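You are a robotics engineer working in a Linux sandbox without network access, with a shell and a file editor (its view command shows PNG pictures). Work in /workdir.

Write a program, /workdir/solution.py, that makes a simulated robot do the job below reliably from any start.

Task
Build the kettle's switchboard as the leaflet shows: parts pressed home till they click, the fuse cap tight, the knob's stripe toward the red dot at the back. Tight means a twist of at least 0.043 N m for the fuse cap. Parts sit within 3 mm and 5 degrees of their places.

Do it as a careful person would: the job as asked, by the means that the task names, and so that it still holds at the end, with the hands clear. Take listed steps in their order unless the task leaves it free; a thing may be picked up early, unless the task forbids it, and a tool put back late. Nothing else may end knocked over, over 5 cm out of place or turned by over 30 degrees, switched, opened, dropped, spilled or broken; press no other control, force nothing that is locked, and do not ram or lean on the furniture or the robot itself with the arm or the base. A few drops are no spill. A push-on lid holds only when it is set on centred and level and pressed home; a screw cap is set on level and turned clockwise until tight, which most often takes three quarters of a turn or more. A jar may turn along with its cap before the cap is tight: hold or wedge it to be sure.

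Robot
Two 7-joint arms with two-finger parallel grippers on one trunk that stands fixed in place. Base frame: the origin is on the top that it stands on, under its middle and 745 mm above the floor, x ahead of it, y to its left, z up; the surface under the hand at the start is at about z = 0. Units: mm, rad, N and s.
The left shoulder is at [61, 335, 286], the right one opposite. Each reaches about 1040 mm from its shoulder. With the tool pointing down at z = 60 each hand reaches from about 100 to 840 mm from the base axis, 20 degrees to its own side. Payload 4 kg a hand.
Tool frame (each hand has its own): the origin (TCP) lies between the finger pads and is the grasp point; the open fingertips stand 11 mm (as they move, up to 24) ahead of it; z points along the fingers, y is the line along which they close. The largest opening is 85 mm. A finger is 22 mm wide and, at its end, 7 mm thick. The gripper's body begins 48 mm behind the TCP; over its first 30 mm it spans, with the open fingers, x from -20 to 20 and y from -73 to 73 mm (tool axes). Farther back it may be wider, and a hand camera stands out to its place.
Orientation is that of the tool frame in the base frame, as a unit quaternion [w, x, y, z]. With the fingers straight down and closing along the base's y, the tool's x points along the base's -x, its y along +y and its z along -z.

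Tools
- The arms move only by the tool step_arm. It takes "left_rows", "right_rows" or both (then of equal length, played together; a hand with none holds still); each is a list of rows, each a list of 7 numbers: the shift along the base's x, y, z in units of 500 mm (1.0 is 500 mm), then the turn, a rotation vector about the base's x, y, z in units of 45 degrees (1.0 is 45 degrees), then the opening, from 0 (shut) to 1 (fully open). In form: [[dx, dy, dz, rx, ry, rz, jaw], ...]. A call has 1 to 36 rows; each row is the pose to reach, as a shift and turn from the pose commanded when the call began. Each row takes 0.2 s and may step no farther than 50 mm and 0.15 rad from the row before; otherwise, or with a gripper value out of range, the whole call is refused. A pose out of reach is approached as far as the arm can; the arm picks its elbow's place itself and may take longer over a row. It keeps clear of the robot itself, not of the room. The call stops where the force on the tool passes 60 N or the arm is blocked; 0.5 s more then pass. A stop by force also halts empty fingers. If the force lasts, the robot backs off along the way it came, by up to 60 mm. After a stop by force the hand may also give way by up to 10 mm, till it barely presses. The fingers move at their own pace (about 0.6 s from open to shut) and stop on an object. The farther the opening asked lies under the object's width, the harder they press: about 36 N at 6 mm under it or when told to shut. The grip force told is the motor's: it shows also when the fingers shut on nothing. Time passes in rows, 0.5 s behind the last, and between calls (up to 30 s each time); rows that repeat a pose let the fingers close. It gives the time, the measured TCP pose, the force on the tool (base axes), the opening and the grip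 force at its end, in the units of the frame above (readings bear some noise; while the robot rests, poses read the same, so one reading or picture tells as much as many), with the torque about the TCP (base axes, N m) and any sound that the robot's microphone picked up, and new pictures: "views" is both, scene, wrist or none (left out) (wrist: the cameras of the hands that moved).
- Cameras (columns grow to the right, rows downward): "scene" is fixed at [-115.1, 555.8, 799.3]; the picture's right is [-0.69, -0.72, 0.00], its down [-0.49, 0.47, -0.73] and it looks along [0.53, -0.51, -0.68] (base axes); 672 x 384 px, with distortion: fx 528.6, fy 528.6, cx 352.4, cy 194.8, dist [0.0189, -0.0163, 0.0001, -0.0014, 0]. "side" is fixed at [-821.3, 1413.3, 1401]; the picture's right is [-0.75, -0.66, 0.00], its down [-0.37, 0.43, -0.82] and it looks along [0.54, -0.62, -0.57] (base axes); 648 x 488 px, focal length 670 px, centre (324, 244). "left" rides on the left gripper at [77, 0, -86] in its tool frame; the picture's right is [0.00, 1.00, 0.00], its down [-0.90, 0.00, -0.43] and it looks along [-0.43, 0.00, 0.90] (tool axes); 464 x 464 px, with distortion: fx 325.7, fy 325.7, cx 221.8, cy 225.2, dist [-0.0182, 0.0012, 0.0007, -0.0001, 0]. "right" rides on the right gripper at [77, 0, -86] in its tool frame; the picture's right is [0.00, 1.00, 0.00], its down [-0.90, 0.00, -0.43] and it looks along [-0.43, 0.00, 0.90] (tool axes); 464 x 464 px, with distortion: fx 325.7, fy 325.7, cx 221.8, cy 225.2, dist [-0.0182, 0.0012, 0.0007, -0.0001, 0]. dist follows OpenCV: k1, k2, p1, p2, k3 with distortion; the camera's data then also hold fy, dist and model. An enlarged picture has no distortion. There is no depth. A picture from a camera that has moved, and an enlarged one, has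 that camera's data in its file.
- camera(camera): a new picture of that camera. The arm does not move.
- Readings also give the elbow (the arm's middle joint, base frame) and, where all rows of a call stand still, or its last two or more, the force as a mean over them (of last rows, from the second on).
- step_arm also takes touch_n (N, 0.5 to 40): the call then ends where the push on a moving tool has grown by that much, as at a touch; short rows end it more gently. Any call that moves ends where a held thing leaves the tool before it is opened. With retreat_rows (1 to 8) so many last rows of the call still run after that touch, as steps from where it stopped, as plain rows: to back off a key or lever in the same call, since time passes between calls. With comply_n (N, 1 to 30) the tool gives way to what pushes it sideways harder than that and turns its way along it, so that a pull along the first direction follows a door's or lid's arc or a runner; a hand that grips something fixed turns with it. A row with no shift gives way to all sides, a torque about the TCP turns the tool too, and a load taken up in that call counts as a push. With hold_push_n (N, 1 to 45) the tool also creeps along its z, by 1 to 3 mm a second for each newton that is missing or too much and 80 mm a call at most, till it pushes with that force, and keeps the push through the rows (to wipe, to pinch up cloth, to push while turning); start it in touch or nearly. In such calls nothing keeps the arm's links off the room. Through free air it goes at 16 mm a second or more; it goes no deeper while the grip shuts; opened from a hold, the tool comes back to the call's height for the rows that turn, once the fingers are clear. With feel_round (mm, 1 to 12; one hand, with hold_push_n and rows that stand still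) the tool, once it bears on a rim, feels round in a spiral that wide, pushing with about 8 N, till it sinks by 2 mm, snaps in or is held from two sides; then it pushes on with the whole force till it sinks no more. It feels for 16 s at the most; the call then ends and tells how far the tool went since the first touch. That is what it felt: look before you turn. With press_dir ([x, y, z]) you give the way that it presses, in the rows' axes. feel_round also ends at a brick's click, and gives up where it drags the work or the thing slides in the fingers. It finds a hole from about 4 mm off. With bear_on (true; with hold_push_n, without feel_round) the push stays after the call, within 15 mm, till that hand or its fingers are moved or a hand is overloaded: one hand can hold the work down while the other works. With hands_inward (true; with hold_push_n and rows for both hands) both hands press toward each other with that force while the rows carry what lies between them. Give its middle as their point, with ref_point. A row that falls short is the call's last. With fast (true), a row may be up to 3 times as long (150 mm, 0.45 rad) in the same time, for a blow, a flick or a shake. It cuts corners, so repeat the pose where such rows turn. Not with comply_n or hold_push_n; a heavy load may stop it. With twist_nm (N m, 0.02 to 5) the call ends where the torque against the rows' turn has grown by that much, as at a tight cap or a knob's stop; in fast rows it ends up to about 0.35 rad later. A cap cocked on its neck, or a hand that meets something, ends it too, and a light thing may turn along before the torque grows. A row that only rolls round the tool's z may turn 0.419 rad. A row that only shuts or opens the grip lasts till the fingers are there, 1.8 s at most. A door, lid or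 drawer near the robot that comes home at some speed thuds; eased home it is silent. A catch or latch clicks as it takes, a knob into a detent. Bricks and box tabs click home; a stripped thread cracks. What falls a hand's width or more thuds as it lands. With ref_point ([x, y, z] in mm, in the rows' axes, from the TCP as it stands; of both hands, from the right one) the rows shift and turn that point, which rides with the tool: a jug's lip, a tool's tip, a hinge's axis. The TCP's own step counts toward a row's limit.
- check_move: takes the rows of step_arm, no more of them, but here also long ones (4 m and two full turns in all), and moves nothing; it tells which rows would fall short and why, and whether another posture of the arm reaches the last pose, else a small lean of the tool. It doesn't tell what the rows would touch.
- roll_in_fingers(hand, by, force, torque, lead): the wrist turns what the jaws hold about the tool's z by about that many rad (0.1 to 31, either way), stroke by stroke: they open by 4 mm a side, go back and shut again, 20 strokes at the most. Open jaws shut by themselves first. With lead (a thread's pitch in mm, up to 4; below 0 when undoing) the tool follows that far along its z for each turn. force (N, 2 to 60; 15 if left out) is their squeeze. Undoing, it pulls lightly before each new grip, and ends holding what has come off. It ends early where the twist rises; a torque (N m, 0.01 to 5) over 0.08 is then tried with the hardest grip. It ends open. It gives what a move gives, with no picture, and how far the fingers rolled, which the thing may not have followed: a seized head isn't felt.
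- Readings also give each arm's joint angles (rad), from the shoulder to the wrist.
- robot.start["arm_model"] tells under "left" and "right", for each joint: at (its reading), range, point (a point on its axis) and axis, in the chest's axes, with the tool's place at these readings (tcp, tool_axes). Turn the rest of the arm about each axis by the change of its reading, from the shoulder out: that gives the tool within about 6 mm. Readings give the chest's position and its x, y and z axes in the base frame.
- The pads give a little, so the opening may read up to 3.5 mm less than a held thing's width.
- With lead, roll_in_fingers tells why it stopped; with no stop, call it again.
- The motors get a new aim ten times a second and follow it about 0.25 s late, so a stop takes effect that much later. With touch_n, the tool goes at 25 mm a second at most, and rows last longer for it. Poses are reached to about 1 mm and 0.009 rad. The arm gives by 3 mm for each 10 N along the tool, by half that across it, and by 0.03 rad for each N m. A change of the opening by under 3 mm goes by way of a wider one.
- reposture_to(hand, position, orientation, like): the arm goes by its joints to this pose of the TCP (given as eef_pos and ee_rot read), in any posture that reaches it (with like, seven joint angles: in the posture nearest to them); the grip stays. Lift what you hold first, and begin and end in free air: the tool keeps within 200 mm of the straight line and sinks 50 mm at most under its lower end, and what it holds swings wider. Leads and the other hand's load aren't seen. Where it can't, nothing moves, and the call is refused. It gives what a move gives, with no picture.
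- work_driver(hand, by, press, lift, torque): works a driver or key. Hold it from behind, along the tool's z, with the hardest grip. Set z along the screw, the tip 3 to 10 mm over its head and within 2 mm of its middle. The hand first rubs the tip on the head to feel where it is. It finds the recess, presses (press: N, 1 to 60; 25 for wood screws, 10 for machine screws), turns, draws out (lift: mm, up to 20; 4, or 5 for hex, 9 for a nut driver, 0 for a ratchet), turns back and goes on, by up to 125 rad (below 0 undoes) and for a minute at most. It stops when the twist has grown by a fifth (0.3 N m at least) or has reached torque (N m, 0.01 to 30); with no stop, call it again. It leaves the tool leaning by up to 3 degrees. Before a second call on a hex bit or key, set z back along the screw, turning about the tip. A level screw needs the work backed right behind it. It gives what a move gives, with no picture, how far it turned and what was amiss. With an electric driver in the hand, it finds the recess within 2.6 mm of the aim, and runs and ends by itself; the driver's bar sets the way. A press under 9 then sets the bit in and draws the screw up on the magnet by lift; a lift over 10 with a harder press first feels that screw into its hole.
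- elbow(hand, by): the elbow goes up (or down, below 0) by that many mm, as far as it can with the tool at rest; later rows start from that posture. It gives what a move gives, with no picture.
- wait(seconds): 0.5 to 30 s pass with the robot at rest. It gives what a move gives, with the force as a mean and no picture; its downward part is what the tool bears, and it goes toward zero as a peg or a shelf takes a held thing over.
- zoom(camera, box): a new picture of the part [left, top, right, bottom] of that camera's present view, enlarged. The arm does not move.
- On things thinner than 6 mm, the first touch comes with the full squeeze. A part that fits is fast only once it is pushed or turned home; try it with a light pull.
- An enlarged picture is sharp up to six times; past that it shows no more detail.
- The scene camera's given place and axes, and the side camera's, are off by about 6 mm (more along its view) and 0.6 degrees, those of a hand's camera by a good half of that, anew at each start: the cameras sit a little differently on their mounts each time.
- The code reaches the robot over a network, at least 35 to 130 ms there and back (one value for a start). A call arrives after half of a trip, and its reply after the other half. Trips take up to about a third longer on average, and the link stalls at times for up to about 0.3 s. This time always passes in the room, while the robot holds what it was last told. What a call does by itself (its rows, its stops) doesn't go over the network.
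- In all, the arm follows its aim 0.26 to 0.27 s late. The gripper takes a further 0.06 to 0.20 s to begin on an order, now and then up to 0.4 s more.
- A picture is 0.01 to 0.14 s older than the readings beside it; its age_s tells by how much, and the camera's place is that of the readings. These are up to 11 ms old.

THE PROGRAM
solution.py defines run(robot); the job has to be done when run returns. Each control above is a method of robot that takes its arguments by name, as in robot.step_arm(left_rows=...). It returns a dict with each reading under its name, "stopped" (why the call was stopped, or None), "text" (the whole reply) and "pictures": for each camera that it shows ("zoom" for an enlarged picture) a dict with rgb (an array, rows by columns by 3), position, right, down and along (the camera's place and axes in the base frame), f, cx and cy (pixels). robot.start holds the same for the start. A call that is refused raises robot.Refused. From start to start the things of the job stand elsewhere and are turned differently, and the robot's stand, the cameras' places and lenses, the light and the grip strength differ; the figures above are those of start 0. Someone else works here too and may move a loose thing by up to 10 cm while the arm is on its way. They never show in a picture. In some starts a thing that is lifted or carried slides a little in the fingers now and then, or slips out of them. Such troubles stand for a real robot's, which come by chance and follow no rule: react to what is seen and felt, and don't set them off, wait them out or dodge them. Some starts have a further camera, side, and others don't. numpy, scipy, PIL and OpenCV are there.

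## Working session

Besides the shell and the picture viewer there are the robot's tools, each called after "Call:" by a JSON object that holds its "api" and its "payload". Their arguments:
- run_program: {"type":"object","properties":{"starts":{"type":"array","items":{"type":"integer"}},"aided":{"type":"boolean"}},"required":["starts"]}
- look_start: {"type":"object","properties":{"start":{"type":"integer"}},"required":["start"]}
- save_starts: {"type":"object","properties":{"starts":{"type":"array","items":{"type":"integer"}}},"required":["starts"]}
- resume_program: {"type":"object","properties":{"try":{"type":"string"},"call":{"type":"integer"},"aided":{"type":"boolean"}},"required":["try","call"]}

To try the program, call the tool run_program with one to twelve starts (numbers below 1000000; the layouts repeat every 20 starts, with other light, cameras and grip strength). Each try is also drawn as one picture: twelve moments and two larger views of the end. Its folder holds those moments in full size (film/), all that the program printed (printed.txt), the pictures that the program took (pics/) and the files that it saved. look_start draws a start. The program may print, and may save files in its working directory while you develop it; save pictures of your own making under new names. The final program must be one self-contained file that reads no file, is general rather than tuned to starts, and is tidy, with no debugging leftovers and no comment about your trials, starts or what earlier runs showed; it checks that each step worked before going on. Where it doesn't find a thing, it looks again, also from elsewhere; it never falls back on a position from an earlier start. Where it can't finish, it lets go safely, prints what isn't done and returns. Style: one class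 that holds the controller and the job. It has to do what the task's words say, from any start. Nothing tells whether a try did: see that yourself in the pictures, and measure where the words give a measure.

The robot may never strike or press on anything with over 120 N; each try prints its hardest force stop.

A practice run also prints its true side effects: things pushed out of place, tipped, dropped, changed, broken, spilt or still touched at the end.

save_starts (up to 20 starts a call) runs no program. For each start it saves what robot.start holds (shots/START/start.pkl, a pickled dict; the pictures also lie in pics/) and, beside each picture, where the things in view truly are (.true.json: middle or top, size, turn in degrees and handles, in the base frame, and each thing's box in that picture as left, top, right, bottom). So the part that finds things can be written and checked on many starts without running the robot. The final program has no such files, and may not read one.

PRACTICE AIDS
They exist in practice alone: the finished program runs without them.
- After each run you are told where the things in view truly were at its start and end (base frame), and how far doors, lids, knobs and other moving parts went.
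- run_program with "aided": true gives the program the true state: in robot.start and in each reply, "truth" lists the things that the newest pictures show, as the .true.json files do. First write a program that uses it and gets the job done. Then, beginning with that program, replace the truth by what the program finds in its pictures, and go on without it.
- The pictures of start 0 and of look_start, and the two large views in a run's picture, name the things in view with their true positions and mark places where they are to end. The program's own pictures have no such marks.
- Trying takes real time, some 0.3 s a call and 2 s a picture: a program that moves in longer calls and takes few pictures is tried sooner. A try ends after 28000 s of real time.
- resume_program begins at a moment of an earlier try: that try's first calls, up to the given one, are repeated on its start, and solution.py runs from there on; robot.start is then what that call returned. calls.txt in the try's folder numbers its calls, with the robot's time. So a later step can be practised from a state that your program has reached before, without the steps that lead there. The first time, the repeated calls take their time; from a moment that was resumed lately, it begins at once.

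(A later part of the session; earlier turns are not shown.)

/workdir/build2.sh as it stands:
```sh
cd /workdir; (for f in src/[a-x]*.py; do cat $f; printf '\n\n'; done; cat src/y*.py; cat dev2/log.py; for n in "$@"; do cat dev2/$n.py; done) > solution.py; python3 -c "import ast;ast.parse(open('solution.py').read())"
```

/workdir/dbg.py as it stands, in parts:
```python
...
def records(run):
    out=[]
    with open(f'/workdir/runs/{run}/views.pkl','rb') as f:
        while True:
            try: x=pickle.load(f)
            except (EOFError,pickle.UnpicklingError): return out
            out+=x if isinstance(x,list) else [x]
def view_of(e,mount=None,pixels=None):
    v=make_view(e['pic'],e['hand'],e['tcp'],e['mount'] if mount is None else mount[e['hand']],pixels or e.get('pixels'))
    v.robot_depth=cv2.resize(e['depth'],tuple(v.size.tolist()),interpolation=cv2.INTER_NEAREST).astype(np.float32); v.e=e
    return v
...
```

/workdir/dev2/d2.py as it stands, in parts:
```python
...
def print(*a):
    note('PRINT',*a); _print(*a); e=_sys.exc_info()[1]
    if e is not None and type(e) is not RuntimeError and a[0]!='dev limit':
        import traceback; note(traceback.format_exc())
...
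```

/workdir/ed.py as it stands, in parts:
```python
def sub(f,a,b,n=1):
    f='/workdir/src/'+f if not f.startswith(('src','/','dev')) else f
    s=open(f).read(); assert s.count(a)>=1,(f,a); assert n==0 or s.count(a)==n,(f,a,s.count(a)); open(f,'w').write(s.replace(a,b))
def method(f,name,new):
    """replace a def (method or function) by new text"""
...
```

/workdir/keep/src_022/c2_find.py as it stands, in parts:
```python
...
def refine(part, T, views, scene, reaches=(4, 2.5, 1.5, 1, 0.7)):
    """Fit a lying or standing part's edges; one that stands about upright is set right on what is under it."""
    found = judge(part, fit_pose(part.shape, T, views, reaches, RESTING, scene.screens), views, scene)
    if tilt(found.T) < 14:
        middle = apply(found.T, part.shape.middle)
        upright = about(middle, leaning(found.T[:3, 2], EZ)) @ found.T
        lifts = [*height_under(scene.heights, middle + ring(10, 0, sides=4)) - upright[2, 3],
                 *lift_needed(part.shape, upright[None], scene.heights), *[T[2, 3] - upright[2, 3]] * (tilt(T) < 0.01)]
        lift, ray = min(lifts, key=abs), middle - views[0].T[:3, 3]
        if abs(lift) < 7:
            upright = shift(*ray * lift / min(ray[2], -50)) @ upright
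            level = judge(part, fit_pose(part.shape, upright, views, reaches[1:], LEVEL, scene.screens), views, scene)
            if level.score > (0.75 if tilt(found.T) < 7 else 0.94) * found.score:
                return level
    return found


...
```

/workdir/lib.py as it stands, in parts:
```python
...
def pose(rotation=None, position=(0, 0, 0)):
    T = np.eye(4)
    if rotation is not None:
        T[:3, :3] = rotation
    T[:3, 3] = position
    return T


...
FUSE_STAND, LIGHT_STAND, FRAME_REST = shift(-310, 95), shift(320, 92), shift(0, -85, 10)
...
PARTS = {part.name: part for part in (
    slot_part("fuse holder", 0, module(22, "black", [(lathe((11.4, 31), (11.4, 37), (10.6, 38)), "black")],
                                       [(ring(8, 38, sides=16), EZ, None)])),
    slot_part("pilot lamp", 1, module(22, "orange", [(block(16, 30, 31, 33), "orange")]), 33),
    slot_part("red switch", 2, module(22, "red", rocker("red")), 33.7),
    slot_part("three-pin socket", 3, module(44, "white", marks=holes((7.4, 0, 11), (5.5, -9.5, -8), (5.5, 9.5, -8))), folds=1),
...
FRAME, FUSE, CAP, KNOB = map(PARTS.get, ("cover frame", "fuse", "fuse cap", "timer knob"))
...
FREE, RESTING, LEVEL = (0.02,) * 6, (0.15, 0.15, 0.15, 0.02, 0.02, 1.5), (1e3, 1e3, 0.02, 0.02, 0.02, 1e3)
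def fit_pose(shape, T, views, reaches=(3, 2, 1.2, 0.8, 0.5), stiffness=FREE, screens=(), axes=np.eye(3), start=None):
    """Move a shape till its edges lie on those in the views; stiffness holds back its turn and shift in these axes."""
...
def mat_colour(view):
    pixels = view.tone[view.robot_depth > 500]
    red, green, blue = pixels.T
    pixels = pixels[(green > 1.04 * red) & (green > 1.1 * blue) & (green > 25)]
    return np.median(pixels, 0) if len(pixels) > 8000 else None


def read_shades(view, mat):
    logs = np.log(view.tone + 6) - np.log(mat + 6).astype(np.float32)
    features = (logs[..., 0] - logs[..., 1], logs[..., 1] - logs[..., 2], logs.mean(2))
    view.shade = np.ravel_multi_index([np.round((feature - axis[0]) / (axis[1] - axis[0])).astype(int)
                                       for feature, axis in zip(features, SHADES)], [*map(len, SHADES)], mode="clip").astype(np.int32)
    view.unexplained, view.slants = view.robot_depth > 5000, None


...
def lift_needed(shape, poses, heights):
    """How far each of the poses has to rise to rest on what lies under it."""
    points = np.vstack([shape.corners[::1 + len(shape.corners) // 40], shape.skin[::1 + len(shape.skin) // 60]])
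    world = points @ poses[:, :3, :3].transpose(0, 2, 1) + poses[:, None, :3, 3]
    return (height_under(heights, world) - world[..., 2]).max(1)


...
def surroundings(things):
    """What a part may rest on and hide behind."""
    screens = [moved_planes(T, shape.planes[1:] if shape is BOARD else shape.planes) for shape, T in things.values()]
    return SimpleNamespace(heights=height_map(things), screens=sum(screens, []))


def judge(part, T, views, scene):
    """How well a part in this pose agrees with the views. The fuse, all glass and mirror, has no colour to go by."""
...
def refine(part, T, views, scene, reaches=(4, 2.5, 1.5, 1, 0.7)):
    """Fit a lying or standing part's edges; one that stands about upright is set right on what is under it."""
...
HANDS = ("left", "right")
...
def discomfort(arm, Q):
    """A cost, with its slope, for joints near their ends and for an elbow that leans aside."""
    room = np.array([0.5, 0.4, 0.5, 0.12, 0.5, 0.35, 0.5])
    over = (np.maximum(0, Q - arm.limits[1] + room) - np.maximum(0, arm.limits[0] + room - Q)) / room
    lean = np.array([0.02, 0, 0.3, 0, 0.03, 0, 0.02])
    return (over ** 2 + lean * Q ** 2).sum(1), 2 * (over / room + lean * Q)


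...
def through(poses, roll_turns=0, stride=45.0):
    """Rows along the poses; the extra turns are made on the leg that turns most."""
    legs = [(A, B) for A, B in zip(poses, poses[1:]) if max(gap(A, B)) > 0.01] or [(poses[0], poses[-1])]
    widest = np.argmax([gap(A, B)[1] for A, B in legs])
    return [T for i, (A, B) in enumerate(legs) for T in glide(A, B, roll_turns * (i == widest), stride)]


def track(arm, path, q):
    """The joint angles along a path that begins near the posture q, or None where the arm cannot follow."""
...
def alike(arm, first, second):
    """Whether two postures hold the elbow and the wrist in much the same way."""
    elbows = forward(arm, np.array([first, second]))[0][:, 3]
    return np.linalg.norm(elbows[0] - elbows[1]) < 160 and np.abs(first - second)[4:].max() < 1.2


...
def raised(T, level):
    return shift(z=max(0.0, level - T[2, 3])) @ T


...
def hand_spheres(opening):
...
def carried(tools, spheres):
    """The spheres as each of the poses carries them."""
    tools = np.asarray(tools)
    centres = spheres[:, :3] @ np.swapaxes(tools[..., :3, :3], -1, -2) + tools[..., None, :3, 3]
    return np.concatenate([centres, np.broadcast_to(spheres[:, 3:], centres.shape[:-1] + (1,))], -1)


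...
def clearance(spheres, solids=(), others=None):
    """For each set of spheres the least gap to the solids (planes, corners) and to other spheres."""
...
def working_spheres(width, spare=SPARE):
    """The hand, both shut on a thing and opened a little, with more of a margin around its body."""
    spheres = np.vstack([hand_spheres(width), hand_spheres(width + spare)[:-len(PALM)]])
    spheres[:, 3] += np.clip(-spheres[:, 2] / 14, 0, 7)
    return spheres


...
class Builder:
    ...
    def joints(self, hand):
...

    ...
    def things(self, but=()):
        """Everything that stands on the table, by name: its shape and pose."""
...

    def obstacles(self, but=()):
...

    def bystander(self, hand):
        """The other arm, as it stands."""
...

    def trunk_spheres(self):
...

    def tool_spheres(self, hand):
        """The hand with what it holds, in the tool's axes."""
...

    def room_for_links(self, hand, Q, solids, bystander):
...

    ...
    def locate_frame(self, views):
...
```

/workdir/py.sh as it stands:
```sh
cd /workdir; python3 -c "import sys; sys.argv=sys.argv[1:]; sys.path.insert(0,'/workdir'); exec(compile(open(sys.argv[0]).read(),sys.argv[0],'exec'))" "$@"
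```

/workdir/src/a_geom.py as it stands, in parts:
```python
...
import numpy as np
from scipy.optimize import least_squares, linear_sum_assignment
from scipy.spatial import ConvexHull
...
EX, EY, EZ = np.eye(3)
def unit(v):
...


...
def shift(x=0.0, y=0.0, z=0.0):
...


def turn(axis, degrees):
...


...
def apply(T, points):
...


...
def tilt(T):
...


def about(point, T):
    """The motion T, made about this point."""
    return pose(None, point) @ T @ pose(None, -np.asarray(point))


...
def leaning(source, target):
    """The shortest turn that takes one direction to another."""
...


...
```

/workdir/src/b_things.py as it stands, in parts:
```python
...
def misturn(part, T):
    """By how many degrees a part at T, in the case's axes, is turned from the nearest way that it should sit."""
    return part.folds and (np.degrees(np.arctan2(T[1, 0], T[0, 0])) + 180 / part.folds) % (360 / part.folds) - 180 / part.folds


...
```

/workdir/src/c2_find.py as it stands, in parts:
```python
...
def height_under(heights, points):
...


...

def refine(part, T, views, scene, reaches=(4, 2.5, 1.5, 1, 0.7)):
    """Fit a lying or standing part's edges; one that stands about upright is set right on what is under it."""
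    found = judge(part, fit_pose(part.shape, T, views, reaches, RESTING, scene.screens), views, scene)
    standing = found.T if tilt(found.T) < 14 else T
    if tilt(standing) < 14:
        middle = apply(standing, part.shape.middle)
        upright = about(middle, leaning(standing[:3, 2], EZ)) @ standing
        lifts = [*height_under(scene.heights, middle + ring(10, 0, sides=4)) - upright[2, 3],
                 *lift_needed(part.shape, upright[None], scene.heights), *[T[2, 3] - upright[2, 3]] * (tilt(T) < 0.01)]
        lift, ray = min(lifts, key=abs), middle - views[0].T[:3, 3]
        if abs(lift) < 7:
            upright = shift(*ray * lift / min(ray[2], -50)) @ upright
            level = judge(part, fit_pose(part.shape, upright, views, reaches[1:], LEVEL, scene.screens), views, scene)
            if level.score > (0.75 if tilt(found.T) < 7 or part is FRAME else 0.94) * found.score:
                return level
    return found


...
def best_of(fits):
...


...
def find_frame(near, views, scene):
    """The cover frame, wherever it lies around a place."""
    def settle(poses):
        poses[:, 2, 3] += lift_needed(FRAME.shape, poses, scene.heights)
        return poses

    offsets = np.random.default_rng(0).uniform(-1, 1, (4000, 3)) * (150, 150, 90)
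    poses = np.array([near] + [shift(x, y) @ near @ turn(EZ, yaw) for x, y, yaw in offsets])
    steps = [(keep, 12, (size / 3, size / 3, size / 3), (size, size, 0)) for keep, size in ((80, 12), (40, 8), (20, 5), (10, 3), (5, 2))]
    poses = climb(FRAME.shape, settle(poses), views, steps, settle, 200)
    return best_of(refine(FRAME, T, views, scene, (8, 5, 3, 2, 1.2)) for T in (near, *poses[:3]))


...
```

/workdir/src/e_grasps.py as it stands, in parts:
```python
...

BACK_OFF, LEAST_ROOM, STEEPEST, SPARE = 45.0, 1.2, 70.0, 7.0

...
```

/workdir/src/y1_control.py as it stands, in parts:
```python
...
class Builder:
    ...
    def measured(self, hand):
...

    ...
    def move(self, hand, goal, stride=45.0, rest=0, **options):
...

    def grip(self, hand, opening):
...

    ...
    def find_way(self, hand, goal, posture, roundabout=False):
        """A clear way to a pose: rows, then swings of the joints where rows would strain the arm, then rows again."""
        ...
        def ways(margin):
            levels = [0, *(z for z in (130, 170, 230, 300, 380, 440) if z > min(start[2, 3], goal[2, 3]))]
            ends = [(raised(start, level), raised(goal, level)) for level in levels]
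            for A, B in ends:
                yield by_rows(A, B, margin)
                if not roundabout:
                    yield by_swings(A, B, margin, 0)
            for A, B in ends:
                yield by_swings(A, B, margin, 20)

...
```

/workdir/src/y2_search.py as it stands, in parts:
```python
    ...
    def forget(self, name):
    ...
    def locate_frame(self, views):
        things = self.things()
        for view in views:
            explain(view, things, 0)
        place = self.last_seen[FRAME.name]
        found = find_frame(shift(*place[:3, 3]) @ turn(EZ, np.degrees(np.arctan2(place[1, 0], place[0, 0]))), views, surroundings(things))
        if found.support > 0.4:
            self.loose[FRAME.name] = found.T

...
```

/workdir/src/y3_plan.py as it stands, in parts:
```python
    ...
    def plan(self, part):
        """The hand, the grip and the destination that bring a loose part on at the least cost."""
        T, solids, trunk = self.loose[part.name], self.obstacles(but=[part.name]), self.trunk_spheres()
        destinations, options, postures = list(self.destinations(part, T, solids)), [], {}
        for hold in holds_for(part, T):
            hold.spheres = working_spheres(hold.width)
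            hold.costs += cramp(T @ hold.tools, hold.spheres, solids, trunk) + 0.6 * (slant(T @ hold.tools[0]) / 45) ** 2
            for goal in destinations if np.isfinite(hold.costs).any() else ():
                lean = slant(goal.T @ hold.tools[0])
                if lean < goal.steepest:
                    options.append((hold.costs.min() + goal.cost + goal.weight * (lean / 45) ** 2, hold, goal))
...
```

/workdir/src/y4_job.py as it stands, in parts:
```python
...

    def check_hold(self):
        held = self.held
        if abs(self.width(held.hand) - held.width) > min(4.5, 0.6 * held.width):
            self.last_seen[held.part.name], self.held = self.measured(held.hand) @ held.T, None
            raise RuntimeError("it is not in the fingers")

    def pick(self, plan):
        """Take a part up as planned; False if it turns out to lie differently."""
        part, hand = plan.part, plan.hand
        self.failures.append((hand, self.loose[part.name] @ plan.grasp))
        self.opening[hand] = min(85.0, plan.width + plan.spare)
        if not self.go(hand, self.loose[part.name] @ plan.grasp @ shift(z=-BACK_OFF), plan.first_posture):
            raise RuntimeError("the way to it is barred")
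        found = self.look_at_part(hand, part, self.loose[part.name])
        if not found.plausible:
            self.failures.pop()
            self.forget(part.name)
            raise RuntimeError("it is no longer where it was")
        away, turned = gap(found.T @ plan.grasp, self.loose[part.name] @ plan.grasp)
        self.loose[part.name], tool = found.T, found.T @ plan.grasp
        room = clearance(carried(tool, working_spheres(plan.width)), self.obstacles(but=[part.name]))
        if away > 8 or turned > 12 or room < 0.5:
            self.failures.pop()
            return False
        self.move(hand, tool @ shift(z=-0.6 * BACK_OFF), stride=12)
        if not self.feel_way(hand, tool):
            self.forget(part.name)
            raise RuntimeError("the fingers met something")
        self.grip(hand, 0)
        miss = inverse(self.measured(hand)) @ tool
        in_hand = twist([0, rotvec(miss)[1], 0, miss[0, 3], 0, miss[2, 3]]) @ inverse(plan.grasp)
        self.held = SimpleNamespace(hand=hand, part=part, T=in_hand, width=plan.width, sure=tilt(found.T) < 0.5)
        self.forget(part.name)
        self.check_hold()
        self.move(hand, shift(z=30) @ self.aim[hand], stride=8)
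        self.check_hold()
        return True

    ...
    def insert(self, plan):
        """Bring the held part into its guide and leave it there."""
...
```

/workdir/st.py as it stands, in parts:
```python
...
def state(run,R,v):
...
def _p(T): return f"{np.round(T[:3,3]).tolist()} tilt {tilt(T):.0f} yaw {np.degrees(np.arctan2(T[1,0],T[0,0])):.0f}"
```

View /tmp/o.png

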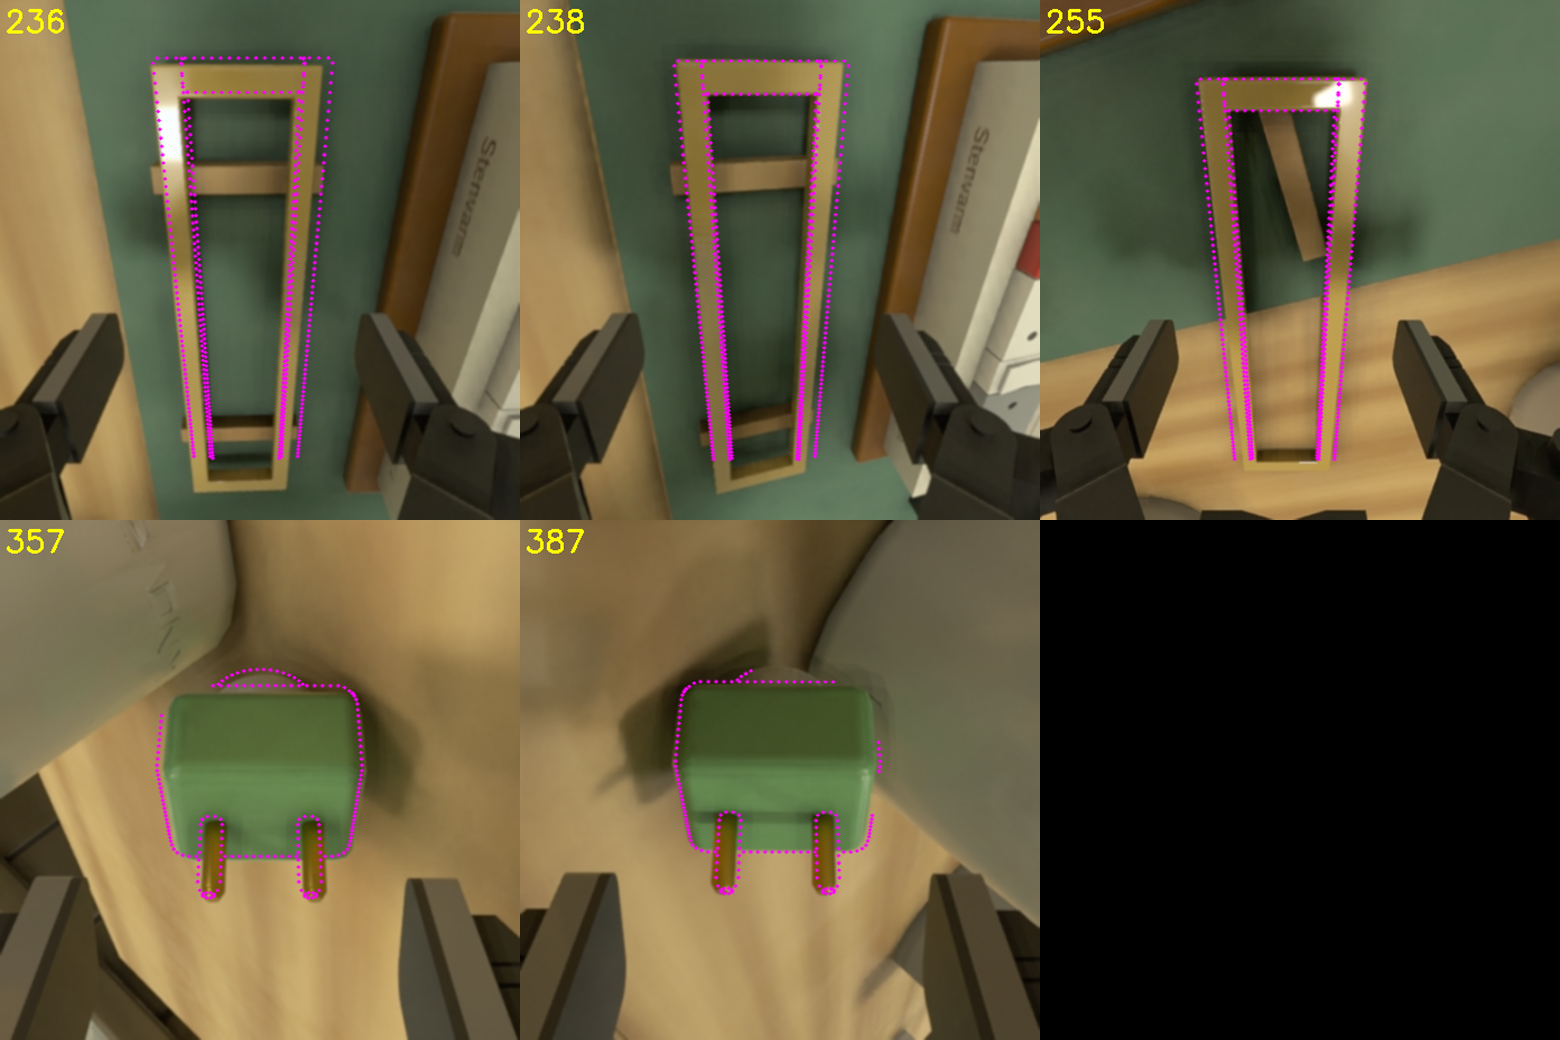

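```bash
cd /workdir; cat > /tmp/v2.py <<'EOF'
from st import *
from st import _p
R=records('023_start8')
idx={e['n']:i for i,e in enumerate(R)}
b=state('023_start8',R,idx[236])
for h in HANDS:
    b.mat[h]=mat_colour(view_of([e for e in R if e['hand']==h][0]))
print({k:_p(v) for k,v in b.loose.items()})
for n in (236,238,255):
    e=R[idx[n]]; v=view_of(e); read_shades(v,b.mat[v.hand]); scene=surroundings(b.things(but=[FRAME.name]))
    T=e['loose'][FRAME.name]
    f=refine(FRAME,T,[v],scene); print(n,'refine',_p(f.T),f.support,f.score)
    f=judge(FRAME,fit_pose(FRAME.shape,T,[v],(4,2.5,1.5,1,.7),RESTING,scene.screens),[v],scene); print(n,'free',_p(f.T),f.support,f.score)
    L=b.board@FRAME_REST
    print('lift',lift_needed(FRAME.shape,L[None],scene.heights))
    f=judge(FRAME,fit_pose(FRAME.shape,L,[v],(4,2.5,1.5,1,.7),LEVEL,scene.screens),[v],scene); print(n,'level',_p(f.T),f.support,f.score)
# survey views
V=[view_of(e,{h:R[-1]['mount'] if R[-1]['hand']==h else [x for x in R if x['hand']==h][-1]['mount'] for h in HANDS}) for e in R if e['who']=='<listcomp>' or e['who']=='find_workplace']
print([e['who'] for e in R[:12]],len(V))
for v in V: read_shades(v,b.mat[v.hand])
b.loose={}; b.last_seen[FRAME.name]=b.board@FRAME_REST; b.locate_frame(V); print(_p(b.loose[FRAME.name]))
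scene=surroundings(b.things(but=[FRAME.name]))
f=refine(FRAME,b.board@FRAME_REST,V,scene,(8,5,3,2,1.2)); print('near',_p(f.T),f.support,f.score)
f=judge(FRAME,b.loose[FRAME.name],V,scene); print(f.support,f.score)
f=judge(FRAME,fit_pose(FRAME.shape,b.board@FRAME_REST,V,(4,2.5,1.5,1,.7),LEVEL,scene.screens),V,scene); print(n,'level',_p(f.T),f.support,f.score)
# column clearance
d,held,hand,goal,posture=pickle.load(open('runs/023_start8/way391.pkl','rb'))
b.__dict__.update(d); b.held=SimpleNamespace(part=PARTS[held[0]],T=held[1],hand=held[2])
sph=b.tool_spheres(hand); arm=b.arms[hand]; print(b.joints(hand),posture,arm.points[0])
solids,by=b.obstacles(),b.bystander(hand); others=np.vstack([b.trunk_spheres(),by])
for level in (0,130,170,230,300):
    A,B=raised(b.aim[hand],level),raised(goal,level)
    path=through([b.aim[hand],A,B,goal],0,15); Q=track(arm,path,b.joints(hand))
    print(level,'tool',np.round(clearance(carried(path,sph),solids,others)).astype(int).tolist()[:30], None if Q is None else (alike(arm,Q[-1],posture),Q[-1].round(1),b.room_for_links(hand,Q,solids,by).min().round(),discomfort(arm,Q)[0].max().round(2)))
for n,h,p in ((357,'right',[155.2,-346.8,41.5]),(373,'left',[154.4,-347.2,41.1]),(387,'right',[148.9,-373.1,39.0])):
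    T=pose(view_of(R[idx[n]]).tool[:3,:3],p); print(n,clearance(carried(T,hand_spheres(45.5)),(),b.trunk_spheres()),clearance(carried(T,working_spheres(38)),(),b.trunk_spheres()))
EOF
sh py.sh /tmp/v2.py
```

```text
{'cover frame': '[258.0, -108.0, 25.0] tilt 2 yaw -90', 'fuse': '[435.0, 200.0, 9.0] tilt 0 yaw -90', 'timer knob': '[414.0, -350.0, 9.0] tilt 0 yaw -143', 'fuse cap': '[292.0, 284.0, -0.0] tilt 0 yaw 68', 'night light': '[150.0, -361.0, 40.0] tilt 135 yaw 175'}
236 refine [256.0, -110.0, 25.0] tilt 14 yaw -90 0.5186636881876197 7384.02992453
236 free [256.0, -110.0, 25.0] tilt 14 yaw -90 0.5186636881876197 7384.02992453
lift [-1.809]
236 level [255.0, -110.0, 19.0] tilt 0 yaw -90 0.5611821090989594 7871.5010273411945
238 refine [256.0, -110.0, 24.0] tilt 6 yaw -90 0.6602666776787997 8129.949992593996
238 free [256.0, -110.0, 24.0] tilt 6 yaw -90 0.6602666776787997 8129.949992593996
lift [-1.809]
238 level [255.0, -110.0, 19.0] tilt 0 yaw -90 0.798065942249334 11134.812107581381
255 refine [178.0, -163.0, 18.0] tilt 0 yaw -16 0.37846770734268614 4963.379487837106
255 free [178.0, -163.0, 18.0] tilt 7 yaw -16 0.45970113761975956 6352.639794654184
lift [-1.809]
255 level [255.0, -108.0, 19.0] tilt 0 yaw -91 0.04028970179333525 -4982.122655716794
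['find_workplace', 'find_workplace', 'calibrate_cameras', 'calibrate_cameras', 'calibrate_cameras', 'calibrate_cameras', 'calibrate_cameras', 'calibrate_cameras', 'scan', 'check_places', 'scan', 'scan'] 2
[258.0, -108.0, 25.0] tilt 2 yaw -90
near [255.0, -109.0, 19.0] tilt 0 yaw -90 0.5560294018725664 13844.532380275577
0.5491776386653688 13916.427323490458
255 level [255.0, -109.0, 19.0] tilt 0 yaw -90 0.5557824309201708 13839.96719557203
[-0.489  0.824  0.213  2.224 -0.187  1.025 -0.974] [ 0.92   0.963 -0.188  2.204 -2.527 -1.117 -0.156] [  59.9 -329.9  157.5]
0 tool [13, 18, 24, 21, 17, 16, 17, 18, 21, 24, 27, 31, 36] (np.False_, array([ 1.4,  1. ,  0.6,  2.3,  0.2,  0.8, -2.6]), np.float32(40.0), np.float64(0.29))
130 tool [7, 8, 7, 8, 8, 14, 18, 23, 30, 36, 40, 40, 40, 40, 40, 40, 40, 40, 40, 40, 40, 36] (np.False_, array([ 1.4,  1. ,  0.6,  2.3,  0.2,  0.8, -2.6]), np.float32(40.0), np.float64(0.33))
170 tool [7, 9, 7, 9, 7, 9, 7, 12, 18, 24, 31, 37, 38, 39, 40, 40, 40, 40, 40, 40, 40, 40, 40, 40, 40, 40, 36] (np.False_, array([ 1.4,  1. ,  0.6,  2.3,  0.2,  0.8, -2.6]), np.float32(40.0), np.float64(0.48))
230 tool [7, 9, 7, 9, 7, 9, 7, 9, 7, 9, 7, 12, 18, 24, 26, 28, 31, 33, 36, 38, 39, 40, 40, 40, 40, 40, 40, 40, 40, 40] (np.False_, array([ 1.4,  1. ,  0.6,  2.3,  0.2,  0.8, -2.6]), np.float32(40.0), np.float64(0.6))
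300 tool [7, 9, 7, 9, 7, 9, 7, 9, 7, 8, 7, 8, 7, -1, -6, -7, -2, 4, 10, 17, 24, 31, 36, 40, 40, 40, 40, 40, 40, 40] (np.False_, array([ 1.4,  1. ,  0.6,  2.3,  0.2,  0.8, -2.6]), np.float32(40.0), np.float64(0.47))
357 12.119637 12.234707
373 11.480293 11.598877
387 16.39618 16.481087
```

```bash
cd /workdir; cat > /tmp/e8.py <<'EOF'
import sys; sys.path.insert(0,'/workdir')
from ed import *
sub('a_geom.py','least_squares, linear_sum_assignment','least_squares, linear_sum_assignment, linprog')
sub('a_geom.py','''def about(point, T):''','''def heading(T):
    return float(np.degrees(np.arctan2(T[1, 0], T[0, 0])))


def about(point, T):''')
sub('b_things.py','(np.degrees(np.arctan2(T[1, 0], T[0, 0])) + 180','(heading(T) + 180')
sub('c2_find.py','''def refine(part, T, views, scene, reaches=(4, 2.5, 1.5, 1, 0.7)):
    """Fit a lying or standing part's edges; one that stands about upright is set right on what is under it."""
''','''def lay_frame(T, heights):
    """The pose in which the frame, laid down at T, comes to rest on what is under it."""
    flat, sole = shift(*T[:2, 3]) @ turn(EZ, heading(T)), FRAME.shape.points[FRAME.shape.points[:, 2] < 0.1]
    under = height_under(heights, apply(flat, sole))
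    z, along, across = linprog((1, 0, 0), -np.c_[np.ones(len(sole)), sole[:, :2]], -under, bounds=(None, None)).x
    return shift(z=z) @ flat @ leaning(EZ, unit((-along, -across, 1)))


def refine_frame(T, views, scene, reaches):
    """Fit the frame's edges as it rests on what is under it, unless a free fit is much the better."""
    laid = fit_pose(FRAME.shape, lay_frame(T, scene.heights), views, reaches[:3], LEVEL, scene.screens)
    laid = judge(FRAME, fit_pose(FRAME.shape, lay_frame(laid, scene.heights), views, reaches[2:], LEVEL, scene.screens), views, scene)
    free = best_of(judge(FRAME, fit_pose(FRAME.shape, guess, views, reaches, RESTING, scene.screens), views, scene)
                   for guess in (T, laid.T))
    return laid if laid.score > 0.8 * free.score else free


def refine(part, T, views, scene, reaches=(4, 2.5, 1.5, 1, 0.7)):
    """Fit a lying or standing part's edges; one that stands about upright is set right on what is under it."""
    if part is FRAME:
        return refine_frame(T, views, scene, reaches)
''')
sub('c2_find.py','if tilt(found.T) < 7 or part is FRAME else','if tilt(found.T) < 7 else')
sub('c2_find.py','''    return best_of(refine(FRAME, T, views, scene, (8, 5, 3, 2, 1.2)) for T in (near, *poses[:3]))''',
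'''    found = best_of(refine_frame(T, views, scene, (8, 5, 3, 2, 1.2)) for T in (near, *poses[:3]))
    return refine_frame(found.T, views, scene, (5, 3, 2, 1.5, 1.2))''')
sub('y2_search.py','turn(EZ, np.degrees(np.arctan2(place[1, 0], place[0, 0])))','turn(EZ, heading(place))')
sub('y1_control.py','''            ends = [(raised(start, level), raised(goal, level)) for level in levels]
''','''            ends = [(raised(start @ shift(z=-back), level), raised(goal @ shift(z=-back), level))
                    for back in (0, 70) for level in levels]
''')
sub('y3_plan.py',"self.obstacles(but=[part.name]), self.trunk_spheres()","self.obstacles(but=[part.name]), self.trunk_spheres() + (0, 0, 0, BODY_MARGIN)")
sub('e_grasps.py',"BACK_OFF, LEAST_ROOM, STEEPEST, SPARE = 45.0, 1.2, 70.0, 7.0","BACK_OFF, LEAST_ROOM, BODY_MARGIN, STEEPEST, SPARE = 45.0, 1.2, 13.0, 70.0, 7.0")
method('y4_job.py','check_hold','''
    def check_hold(self):
        held, width = self.held, self.width(self.held.hand)
        if width < 1.5:
            self.last_seen[held.part.name], self.held = self.measured(held.hand) @ held.T, None
            raise RuntimeError("it has left the fingers")
        if abs(width - held.width) > 4.5:
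            held.width = width
            raise RuntimeError("it has turned in the fingers")
''')
sub('y4_job.py','''        self.grip(hand, 0)
        miss =''','''        self.grip(hand, 0)
        self.forget(part.name)
        if abs(self.width(hand) - plan.width) > min(4.5, 0.75 * plan.width):
            self.grip(hand, plan.width + plan.spare)
            raise RuntimeError("the fingers did not close on it as they should")
        miss =''')
sub('y4_job.py','''        self.forget(part.name)
        self.check_hold()
        self.move(hand, shift(z=30)''','''        self.move(hand, shift(z=30)''')
EOF
python3 /tmp/e8.py; cat >> /tmp/v2.py <<'EOF'
t=time.time(); w=b.find_way(hand,goal,posture); print(w and [len(x) for x in w],time.time()-t)
EOF
sh py.sh /tmp/v2.py | grep -v '^[0-9]* tool'
```

```text
{'cover frame': '[258.0, -108.0, 25.0] tilt 2 yaw -90', 'fuse': '[435.0, 200.0, 9.0] tilt 0 yaw -90', 'timer knob': '[414.0, -350.0, 9.0] tilt 0 yaw -143', 'fuse cap': '[292.0, 284.0, -0.0] tilt 0 yaw 68', 'night light': '[150.0, -361.0, 40.0] tilt 135 yaw 175'}
236 refine [255.0, -110.0, 19.0] tilt 0 yaw -90 0.564697717614962 7898.798842012731
236 free [256.0, -110.0, 25.0] tilt 14 yaw -90 0.5186636881876197 7384.02992453
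lift [-1.809]
236 level [255.0, -110.0, 19.0] tilt 0 yaw -90 0.5611821090989594 7871.5010273411945
238 refine [255.0, -110.0, 19.0] tilt 0 yaw -90 0.796709372995807 11137.059469440705
238 free [256.0, -110.0, 24.0] tilt 6 yaw -90 0.6602666776787997 8129.949992593996
lift [-1.809]
238 level [255.0, -110.0, 19.0] tilt 0 yaw -90 0.798065942249334 11134.812107581381
255 refine [178.0, -164.0, 10.0] tilt 5 yaw -16 0.49498562813389746 7337.961082953678
255 free [178.0, -163.0, 18.0] tilt 7 yaw -16 0.45970113761975956 6352.639794654184
lift [-1.809]
255 level [255.0, -108.0, 19.0] tilt 0 yaw -91 0.04028970179333525 -4982.122655716794
['find_workplace', 'find_workplace', 'calibrate_cameras', 'calibrate_cameras', 'calibrate_cameras', 'calibrate_cameras', 'calibrate_cameras', 'calibrate_cameras', 'scan', 'check_places', 'scan', 'scan'] 2
[255.0, -109.0, 19.0] tilt 0 yaw -90
near [255.0, -109.0, 19.0] tilt 0 yaw -90 0.5560231829177149 13844.41800619328
0.5563026510386392 13849.597504807847
255 level [255.0, -109.0, 19.0] tilt 0 yaw -90 0.5557824309201708 13839.96719557203
[-0.489  0.824  0.213  2.224 -0.187  1.025 -0.974] [ 0.92   0.963 -0.188  2.204 -2.527 -1.117 -0.156] [  59.9 -329.9  157.5]
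357 12.119637 12.234707
373 11.480293 11.598877
387 16.39618 16.481087
[2, 6, 2] 8.474884986877441
```

```bash
cd /workdir; sh build2.sh d2; rm -rf runs/01[0-7]_*/views.pkl
```

```text
(no output)
```

Call:
{"api": "run_program", "payload": {"starts": [1,3,4,6,12,13,14], "aided": true}}

```text
start 1: the program ran to its end; ended at 709 s after 414 calls; force stops 0; side effects: none; picture: runs/024_start1/film.png
truly, at the start (base frame, mm): fuse middle [435.0, 300.0, 27.0], turned -90.0 degrees; fuse holder middle [409.0, 221.0, 28.0], turned 47.0 degrees; pilot lamp middle [403.0, -190.0, 26.0], turned 104.0 degrees; red switch middle [281.0, -251.0, 26.0], turned -62.0 degrees; three-pin socket middle [355.0, 354.0, 25.0], turned 90.0 degrees; white switch middle [213.0, 225.0, 26.0], turned 146.0 degrees; two-pin socket middle [172.0, 28.0, 20.0], turned 81.0 degrees; timer unit middle [131.0, -258.0, 21.0], turned -10.0 degrees; cover frame middle [255.0, -10.0, 24.0], turned -90.0 degrees; fuse cap middle [335.0, 245.0, 20.0], turned -158.0 degrees; timer knob middle [299.0, -323.0, 18.0], turned -99.0 degrees; night light middle [383.0, -303.0, 34.0], turned -100.0 degrees; leaflet middle [610.0, -110.0, 133.0], turned -90.0 degrees; switchboard case middle [380.0, -10.0, 34.0], turned -90.0 degrees; green work board middle [340.0, -10.0, 14.0], turned -90.0 degrees
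truly, at the end (base frame, mm): fuse middle [380.0, 90.0, 70.0], turned -119.0 degrees; fuse holder middle [380.0, 91.0, 58.0], turned 90.0 degrees; pilot lamp middle [380.0, 68.0, 56.0], turned 90.0 degrees; red switch middle [380.0, 46.0, 56.0], turned -90.0 degrees; three-pin socket middle [380.0, 12.0, 55.0], turned -90.0 degrees; white switch middle [380.0, -22.0, 56.0], turned 89.0 degrees; two-pin socket middle [380.0, -55.0, 55.0], turned 90.0 degrees; timer unit middle [380.0, -100.0, 60.0], turned -90.0 degrees; cover frame middle [380.0, -10.0, 64.0], turned -90.0 degrees; fuse cap middle [380.0, 91.0, 81.0], turned -108.0 degrees; timer knob middle [380.0, -100.0, 79.0], turned -91.0 degrees; night light middle [380.0, -56.0, 80.0], turned -90.0 degrees
Trouble with the three-pin socket: it has left the fingers.
The switchboard is built.

start 3: the program ran to its end; ended at 1017 s after 806 calls; force stops 0; side effects: none; picture: runs/024_start3/film.png
truly, at the start (base frame, mm): fuse middle [435.0, 200.0, 27.0], turned -90.0 degrees; fuse holder middle [152.0, -46.0, 19.0], turned 142.0 degrees; pilot lamp middle [505.0, -479.0, 21.0], turned 71.0 degrees; red switch middle [387.0, -305.0, 26.0], turned 130.0 degrees; three-pin socket middle [517.0, 275.0, 16.0], turned -17.0 degrees; white switch middle [199.0, 109.0, 26.0], turned 60.0 degrees; two-pin socket middle [340.0, 284.0, 20.0], turned 66.0 degrees; timer unit middle [165.0, -235.0, 25.0], turned -112.0 degrees; cover frame middle [255.0, -110.0, 24.0], turned -90.0 degrees; fuse cap middle [337.0, 134.0, 20.0], turned 55.0 degrees; timer knob middle [398.0, -418.0, 18.0], turned 133.0 degrees; night light middle [193.0, -429.0, 34.0], turned 103.0 degrees; switchboard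 case middle [380.0, -110.0, 34.0], turned -90.0 degrees; leaflet middle [610.0, -210.0, 133.0], turned -90.0 degrees; green work board middle [340.0, -110.0, 14.0], turned -90.0 degrees
truly, at the end (base frame, mm): fuse middle [435.0, 200.0, 27.0], turned -90.0 degrees; fuse holder middle [380.0, -9.0, 58.0], turned 90.0 degrees; pilot lamp middle [380.0, -32.0, 56.0], turned 90.0 degrees; red switch middle [380.0, -54.0, 56.0], turned -90.0 degrees; three-pin socket middle [380.0, -88.0, 55.0], turned -90.0 degrees; two-pin socket middle [380.0, -155.0, 55.0], turned -90.0 degrees; timer unit middle [556.0, -18.0, 24.0], turned 0.0 degrees; cover frame middle [257.0, -106.0, 24.0], turned -93.0 degrees; fuse cap middle [337.0, 134.0, 20.0], turned 55.0 degrees; timer knob middle [398.0, -418.0, 18.0], turned 133.0 degrees; night light middle [193.0, -429.0, 34.0], turned 103.0 degrees; steeping pan middle [295.0, 820.0, 25.0], turned -90.0 degrees; herb cup middle [90.0, 770.0, 29.0], turned -90.0 degrees
Trouble with the timer unit: the way with it is barred.
Trouble with the timer unit: it is no longer where it was.
Trouble with the timer unit: the timer unit is not to be seen.
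Trouble with the timer unit: the timer unit is not to be seen.
Trouble with the timer unit: the timer unit is not to be seen.
Trouble with the timer unit: the timer unit is not to be seen.
Trouble with the timer unit: the timer unit is not to be seen.
Trouble with the timer unit: the timer unit is not to be seen.
dev limit

start 4: the program ran to its end; ended at 632 s after 364 calls; force stops 0; side effects: none; picture: runs/024_start4/film.png
truly, at the start (base frame, mm): fuse middle [435.0, 200.0, 27.0], turned -90.0 degrees; fuse holder middle [326.0, 275.0, 19.0], turned 93.0 degrees; pilot lamp middle [339.0, -375.0, 26.0], turned -16.0 degrees; red switch middle [345.0, -310.0, 26.0], turned -90.0 degrees; three-pin socket middle [127.0, -16.0, 16.0], turned -42.0 degrees; white switch middle [322.0, 89.0, 26.0], turned 115.0 degrees; two-pin socket middle [262.0, 278.0, 20.0], turned -102.0 degrees; timer unit middle [310.0, -468.0, 30.0], turned -47.0 degrees; cover frame middle [255.0, -110.0, 24.0], turned -90.0 degrees; fuse cap middle [381.0, 174.0, 20.0], turned 100.0 degrees; timer knob middle [390.0, -403.0, 18.0], turned -111.0 degrees; night light middle [432.0, -327.0, 34.0], turned -141.0 degrees; leaflet middle [611.0, -132.0, 133.0], turned -90.0 degrees; switchboard case middle [380.0, -110.0, 34.0], turned -90.0 degrees; green work board middle [340.0, -110.0, 14.0], turned -90.0 degrees
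truly, at the end (base frame, mm): fuse middle [380.0, -9.0, 70.0], turned -85.0 degrees; fuse holder middle [380.0, -9.0, 58.0], turned 90.0 degrees; pilot lamp middle [380.0, -31.0, 56.0], turned 90.0 degrees; red switch middle [380.0, -54.0, 56.0], turned -90.0 degrees; three-pin socket middle [380.0, -88.0, 55.0], turned -90.0 degrees; white switch middle [380.0, -121.0, 56.0], turned 90.0 degrees; two-pin socket middle [380.0, -155.0, 55.0], turned -90.0 degrees; timer unit middle [380.0, -199.0, 60.0], turned -90.0 degrees; cover frame middle [380.0, -110.0, 64.0], turned -90.0 degrees; fuse cap middle [380.0, -9.0, 81.0], turned 37.0 degrees; timer knob middle [380.0, -199.0, 79.0], turned -90.0 degrees; night light middle [380.0, -154.0, 79.0], turned -90.0 degrees; steeping pan middle [295.0, 820.0, 25.0], turned -90.0 degrees
Trouble with the white switch: it is no longer where it was.
The switchboard is built.

start 6: the program ran to its end; ended at 663 s after 398 calls; force stops 0; side effects: none; picture: runs/024_start6/film.png
truly, at the start (base frame, mm): fuse middle [385.0, 200.0, 27.0], turned -90.0 degrees; fuse holder middle [398.0, 127.0, 28.0], turned -151.0 degrees; pilot lamp middle [104.0, -30.0, 17.0], turned 4.0 degrees; red switch middle [321.0, -311.0, 26.0], turned 46.0 degrees; three-pin socket middle [379.0, 286.0, 16.0], turned -31.0 degrees; white switch middle [155.0, 49.0, 26.0], turned -158.0 degrees; two-pin socket middle [115.0, 189.0, 20.0], turned 21.0 degrees; timer unit middle [400.0, -327.0, 30.0], turned -73.0 degrees; cover frame middle [205.0, -110.0, 24.0], turned -90.0 degrees; fuse cap middle [229.0, 142.0, 20.0], turned -177.0 degrees; timer knob middle [343.0, -415.0, 18.0], turned 131.0 degrees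; night light middle [287.0, -472.0, 34.0], turned -175.0 degrees; leaflet middle [564.0, -282.0, 133.0], turned -91.0 degrees; switchboard case middle [330.0, -110.0, 34.0], turned -90.0 degrees; green work board middle [290.0, -110.0, 14.0], turned -90.0 degrees
truly, at the end (base frame, mm): fuse middle [331.0, -9.0, 70.0], turned -93.0 degrees; fuse holder middle [330.0, -9.0, 58.0], turned 90.0 degrees; pilot lamp middle [331.0, -32.0, 56.0], turned -90.0 degrees; red switch middle [331.0, -54.0, 56.0], turned 90.0 degrees; three-pin socket middle [330.0, -88.0, 55.0], turned -90.0 degrees; white switch middle [331.0, -121.0, 56.0], turned 90.0 degrees; two-pin socket middle [330.0, -155.0, 55.0], turned -90.0 degrees; timer unit middle [330.0, -200.0, 60.0], turned -90.0 degrees; cover frame middle [330.0, -110.0, 64.0], turned -90.0 degrees; fuse cap middle [330.0, -9.0, 81.0], turned 113.0 degrees; timer knob middle [330.0, -200.0, 79.0], turned -90.0 degrees; night light middle [330.0, -154.0, 79.0], turned -90.0 degrees; steeping pan middle [245.0, 820.0, 25.0], turned -90.0 degrees; leaflet middle [564.0, -282.0, 133.0], turned -91.0 degrees
Trouble with the fuse: it is not seen in its place.
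The switchboard is built.

start 12: the program ran to its end; ended at 732 s after 401 calls; force stops 0; side effects: none; picture: runs/024_start12/film.png
truly, at the start (base frame, mm): fuse middle [435.0, 250.0, 27.0], turned -90.0 degrees; fuse holder middle [235.0, 195.0, 28.0], turned -176.0 degrees; pilot lamp middle [470.0, -4.0, 26.0], turned -123.0 degrees; red switch middle [405.0, -234.0, 26.0], turned 173.0 degrees; three-pin socket middle [261.0, 334.0, 20.0], turned 135.0 degrees; white switch middle [325.0, 141.0, 26.0], turned 25.0 degrees; two-pin socket middle [175.0, 284.0, 21.0], turned -176.0 degrees; timer unit middle [413.0, -479.0, 21.0], turned -54.0 degrees; cover frame middle [255.0, -60.0, 24.0], turned -90.0 degrees; fuse cap middle [371.0, 360.0, 11.0], turned 59.0 degrees; timer knob middle [450.0, -284.0, 18.0], turned -87.0 degrees; night light middle [323.0, -500.0, 23.0], turned 133.0 degrees; switchboard case middle [380.0, -60.0, 34.0], turned -90.0 degrees; green work board middle [340.0, -60.0, 14.0], turned -90.0 degrees; leaflet middle [617.0, -161.0, 133.0], turned -90.0 degrees
truly, at the end (base frame, mm): fuse middle [381.0, 41.0, 70.0], turned -96.0 degrees; fuse holder middle [381.0, 41.0, 58.0], turned 90.0 degrees; pilot lamp middle [380.0, 19.0, 56.0], turned -90.0 degrees; red switch middle [381.0, -4.0, 56.0], turned -90.0 degrees; three-pin socket middle [380.0, -38.0, 55.0], turned -90.0 degrees; white switch middle [381.0, -71.0, 56.0], turned 90.0 degrees; two-pin socket middle [380.0, -105.0, 55.0], turned -90.0 degrees; timer unit middle [380.0, -149.0, 60.0], turned -90.0 degrees; cover frame middle [380.0, -60.0, 64.0], turned -90.0 degrees; fuse cap middle [381.0, 41.0, 81.0], turned 5.0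 degrees; timer knob middle [380.0, -149.0, 79.0], turned -90.0 degrees; night light middle [380.0, -105.0, 79.0], turned 90.0 degrees; steeping pan middle [295.0, 870.0, 25.0], turned -90.0 degrees
The switchboard is built.

start 13: the program ran to its end; ended at 349 s after 172 calls; force stops 0; side effects: none; picture: runs/024_start13/film.png
truly, at the start (base frame, mm): fuse middle [385.0, 350.0, 27.0], turned -90.0 degrees; fuse holder middle [92.0, 117.0, 19.0], turned 125.0 degrees; pilot lamp middle [150.0, -172.0, 26.0], turned -18.0 degrees; red switch middle [370.0, -143.0, 26.0], turned 158.0 degrees; three-pin socket middle [512.0, 257.0, 16.0], turned 139.0 degrees; white switch middle [159.0, 252.0, 26.0], turned 58.0 degrees; two-pin socket middle [310.0, 404.0, 25.0], turned -2.0 degrees; timer unit middle [347.0, -225.0, 30.0], turned 81.0 degrees; cover frame middle [205.0, 40.0, 24.0], turned -90.0 degrees; fuse cap middle [368.0, 397.0, 20.0], turned -13.0 degrees; timer knob middle [300.0, -164.0, 18.0], turned 8.0 degrees; night light middle [212.0, -114.0, 34.0], turned 175.0 degrees; leaflet middle [563.0, -33.0, 133.0], turned -89.0 degrees; switchboard case middle [330.0, 40.0, 34.0], turned -90.0 degrees; green work board middle [290.0, 40.0, 14.0], turned -90.0 degrees
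truly, at the end (base frame, mm): fuse middle [385.0, 350.0, 27.0], turned -90.0 degrees; fuse holder middle [92.0, 117.0, 19.0], turned 125.0 degrees; pilot lamp middle [150.0, -172.0, 26.0], turned -18.0 degrees; red switch middle [370.0, -143.0, 26.0], turned 158.0 degrees; three-pin socket middle [512.0, 257.0, 16.0], turned 139.0 degrees; white switch middle [159.0, 252.0, 26.0], turned 58.0 degrees; two-pin socket middle [310.0, 404.0, 25.0], turned -2.0 degrees; timer unit middle [347.0, -225.0, 30.0], turned 81.0 degrees; cover frame middle [205.0, 40.0, 24.0], turned -90.0 degrees; fuse cap middle [368.0, 397.0, 20.0], turned -13.0 degrees; timer knob middle [300.0, -164.0, 18.0], turned 8.0 degrees; night light middle [212.0, -114.0, 34.0], turned 175.0 degrees
Trouble with the fuse holder: it is no longer where it was.
Trouble with the fuse holder: it is no longer where it was.
Trouble with the fuse holder: it is no longer where it was.
Trouble with the fuse holder: it is no longer where it was.
Trouble with the fuse holder: it is no longer where it was.
Trouble with the fuse holder: it is no longer where it was.
Trouble with the fuse holder: it is no longer where it was.
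Trouble with the fuse holder: it is no longer where it was.
dev limit

start 14: the program ran to its end; ended at 618 s after 362 calls; force stops 0; side effects: none; picture: runs/024_start14/film.png
truly, at the start (base frame, mm): fuse middle [435.0, 300.0, 27.0], turned -90.0 degrees; fuse holder middle [618.0, 157.0, 19.0], turned -148.0 degrees; pilot lamp middle [393.0, -427.0, 17.0], turned 149.0 degrees; red switch middle [407.0, -264.0, 26.0], turned 95.0 degrees; three-pin socket middle [336.0, 223.0, 25.0], turned 35.0 degrees; white switch middle [290.0, 159.0, 26.0], turned 6.0 degrees; two-pin socket middle [512.0, 156.0, 20.0], turned -104.0 degrees; timer unit middle [168.0, -273.0, 21.0], turned -84.0 degrees; cover frame middle [255.0, -10.0, 24.0], turned -90.0 degrees; fuse cap middle [400.0, 289.0, 20.0], turned -115.0 degrees; timer knob middle [337.0, -332.0, 18.0], turned 20.0 degrees; night light middle [241.0, -217.0, 34.0], turned 44.0 degrees; leaflet middle [610.0, -113.0, 133.0], turned -92.0 degrees; switchboard case middle [380.0, -10.0, 34.0], turned -90.0 degrees; green work board middle [340.0, -10.0, 14.0], turned -90.0 degrees
truly, at the end (base frame, mm): fuse middle [381.0, 91.0, 70.0], turned -122.0 degrees; fuse holder middle [380.0, 91.0, 58.0], turned 90.0 degrees; red switch middle [380.0, 46.0, 56.0], turned 90.0 degrees; three-pin socket middle [380.0, 12.0, 55.0], turned -90.0 degrees; white switch middle [380.0, -22.0, 56.0], turned -90.0 degrees; two-pin socket middle [380.0, -55.0, 55.0], turned 90.0 degrees; timer unit middle [380.0, -100.0, 60.0], turned -90.0 degrees; cover frame middle [380.0, -10.0, 64.0], turned -90.0 degrees; fuse cap middle [381.0, 91.0, 81.0], turned 152.0 degrees; timer knob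 middle [380.0, -100.0, 79.0], turned -89.0 degrees; night light middle [380.0, -56.0, 80.0], turned 90.0 degrees
The switchboard is built.
```

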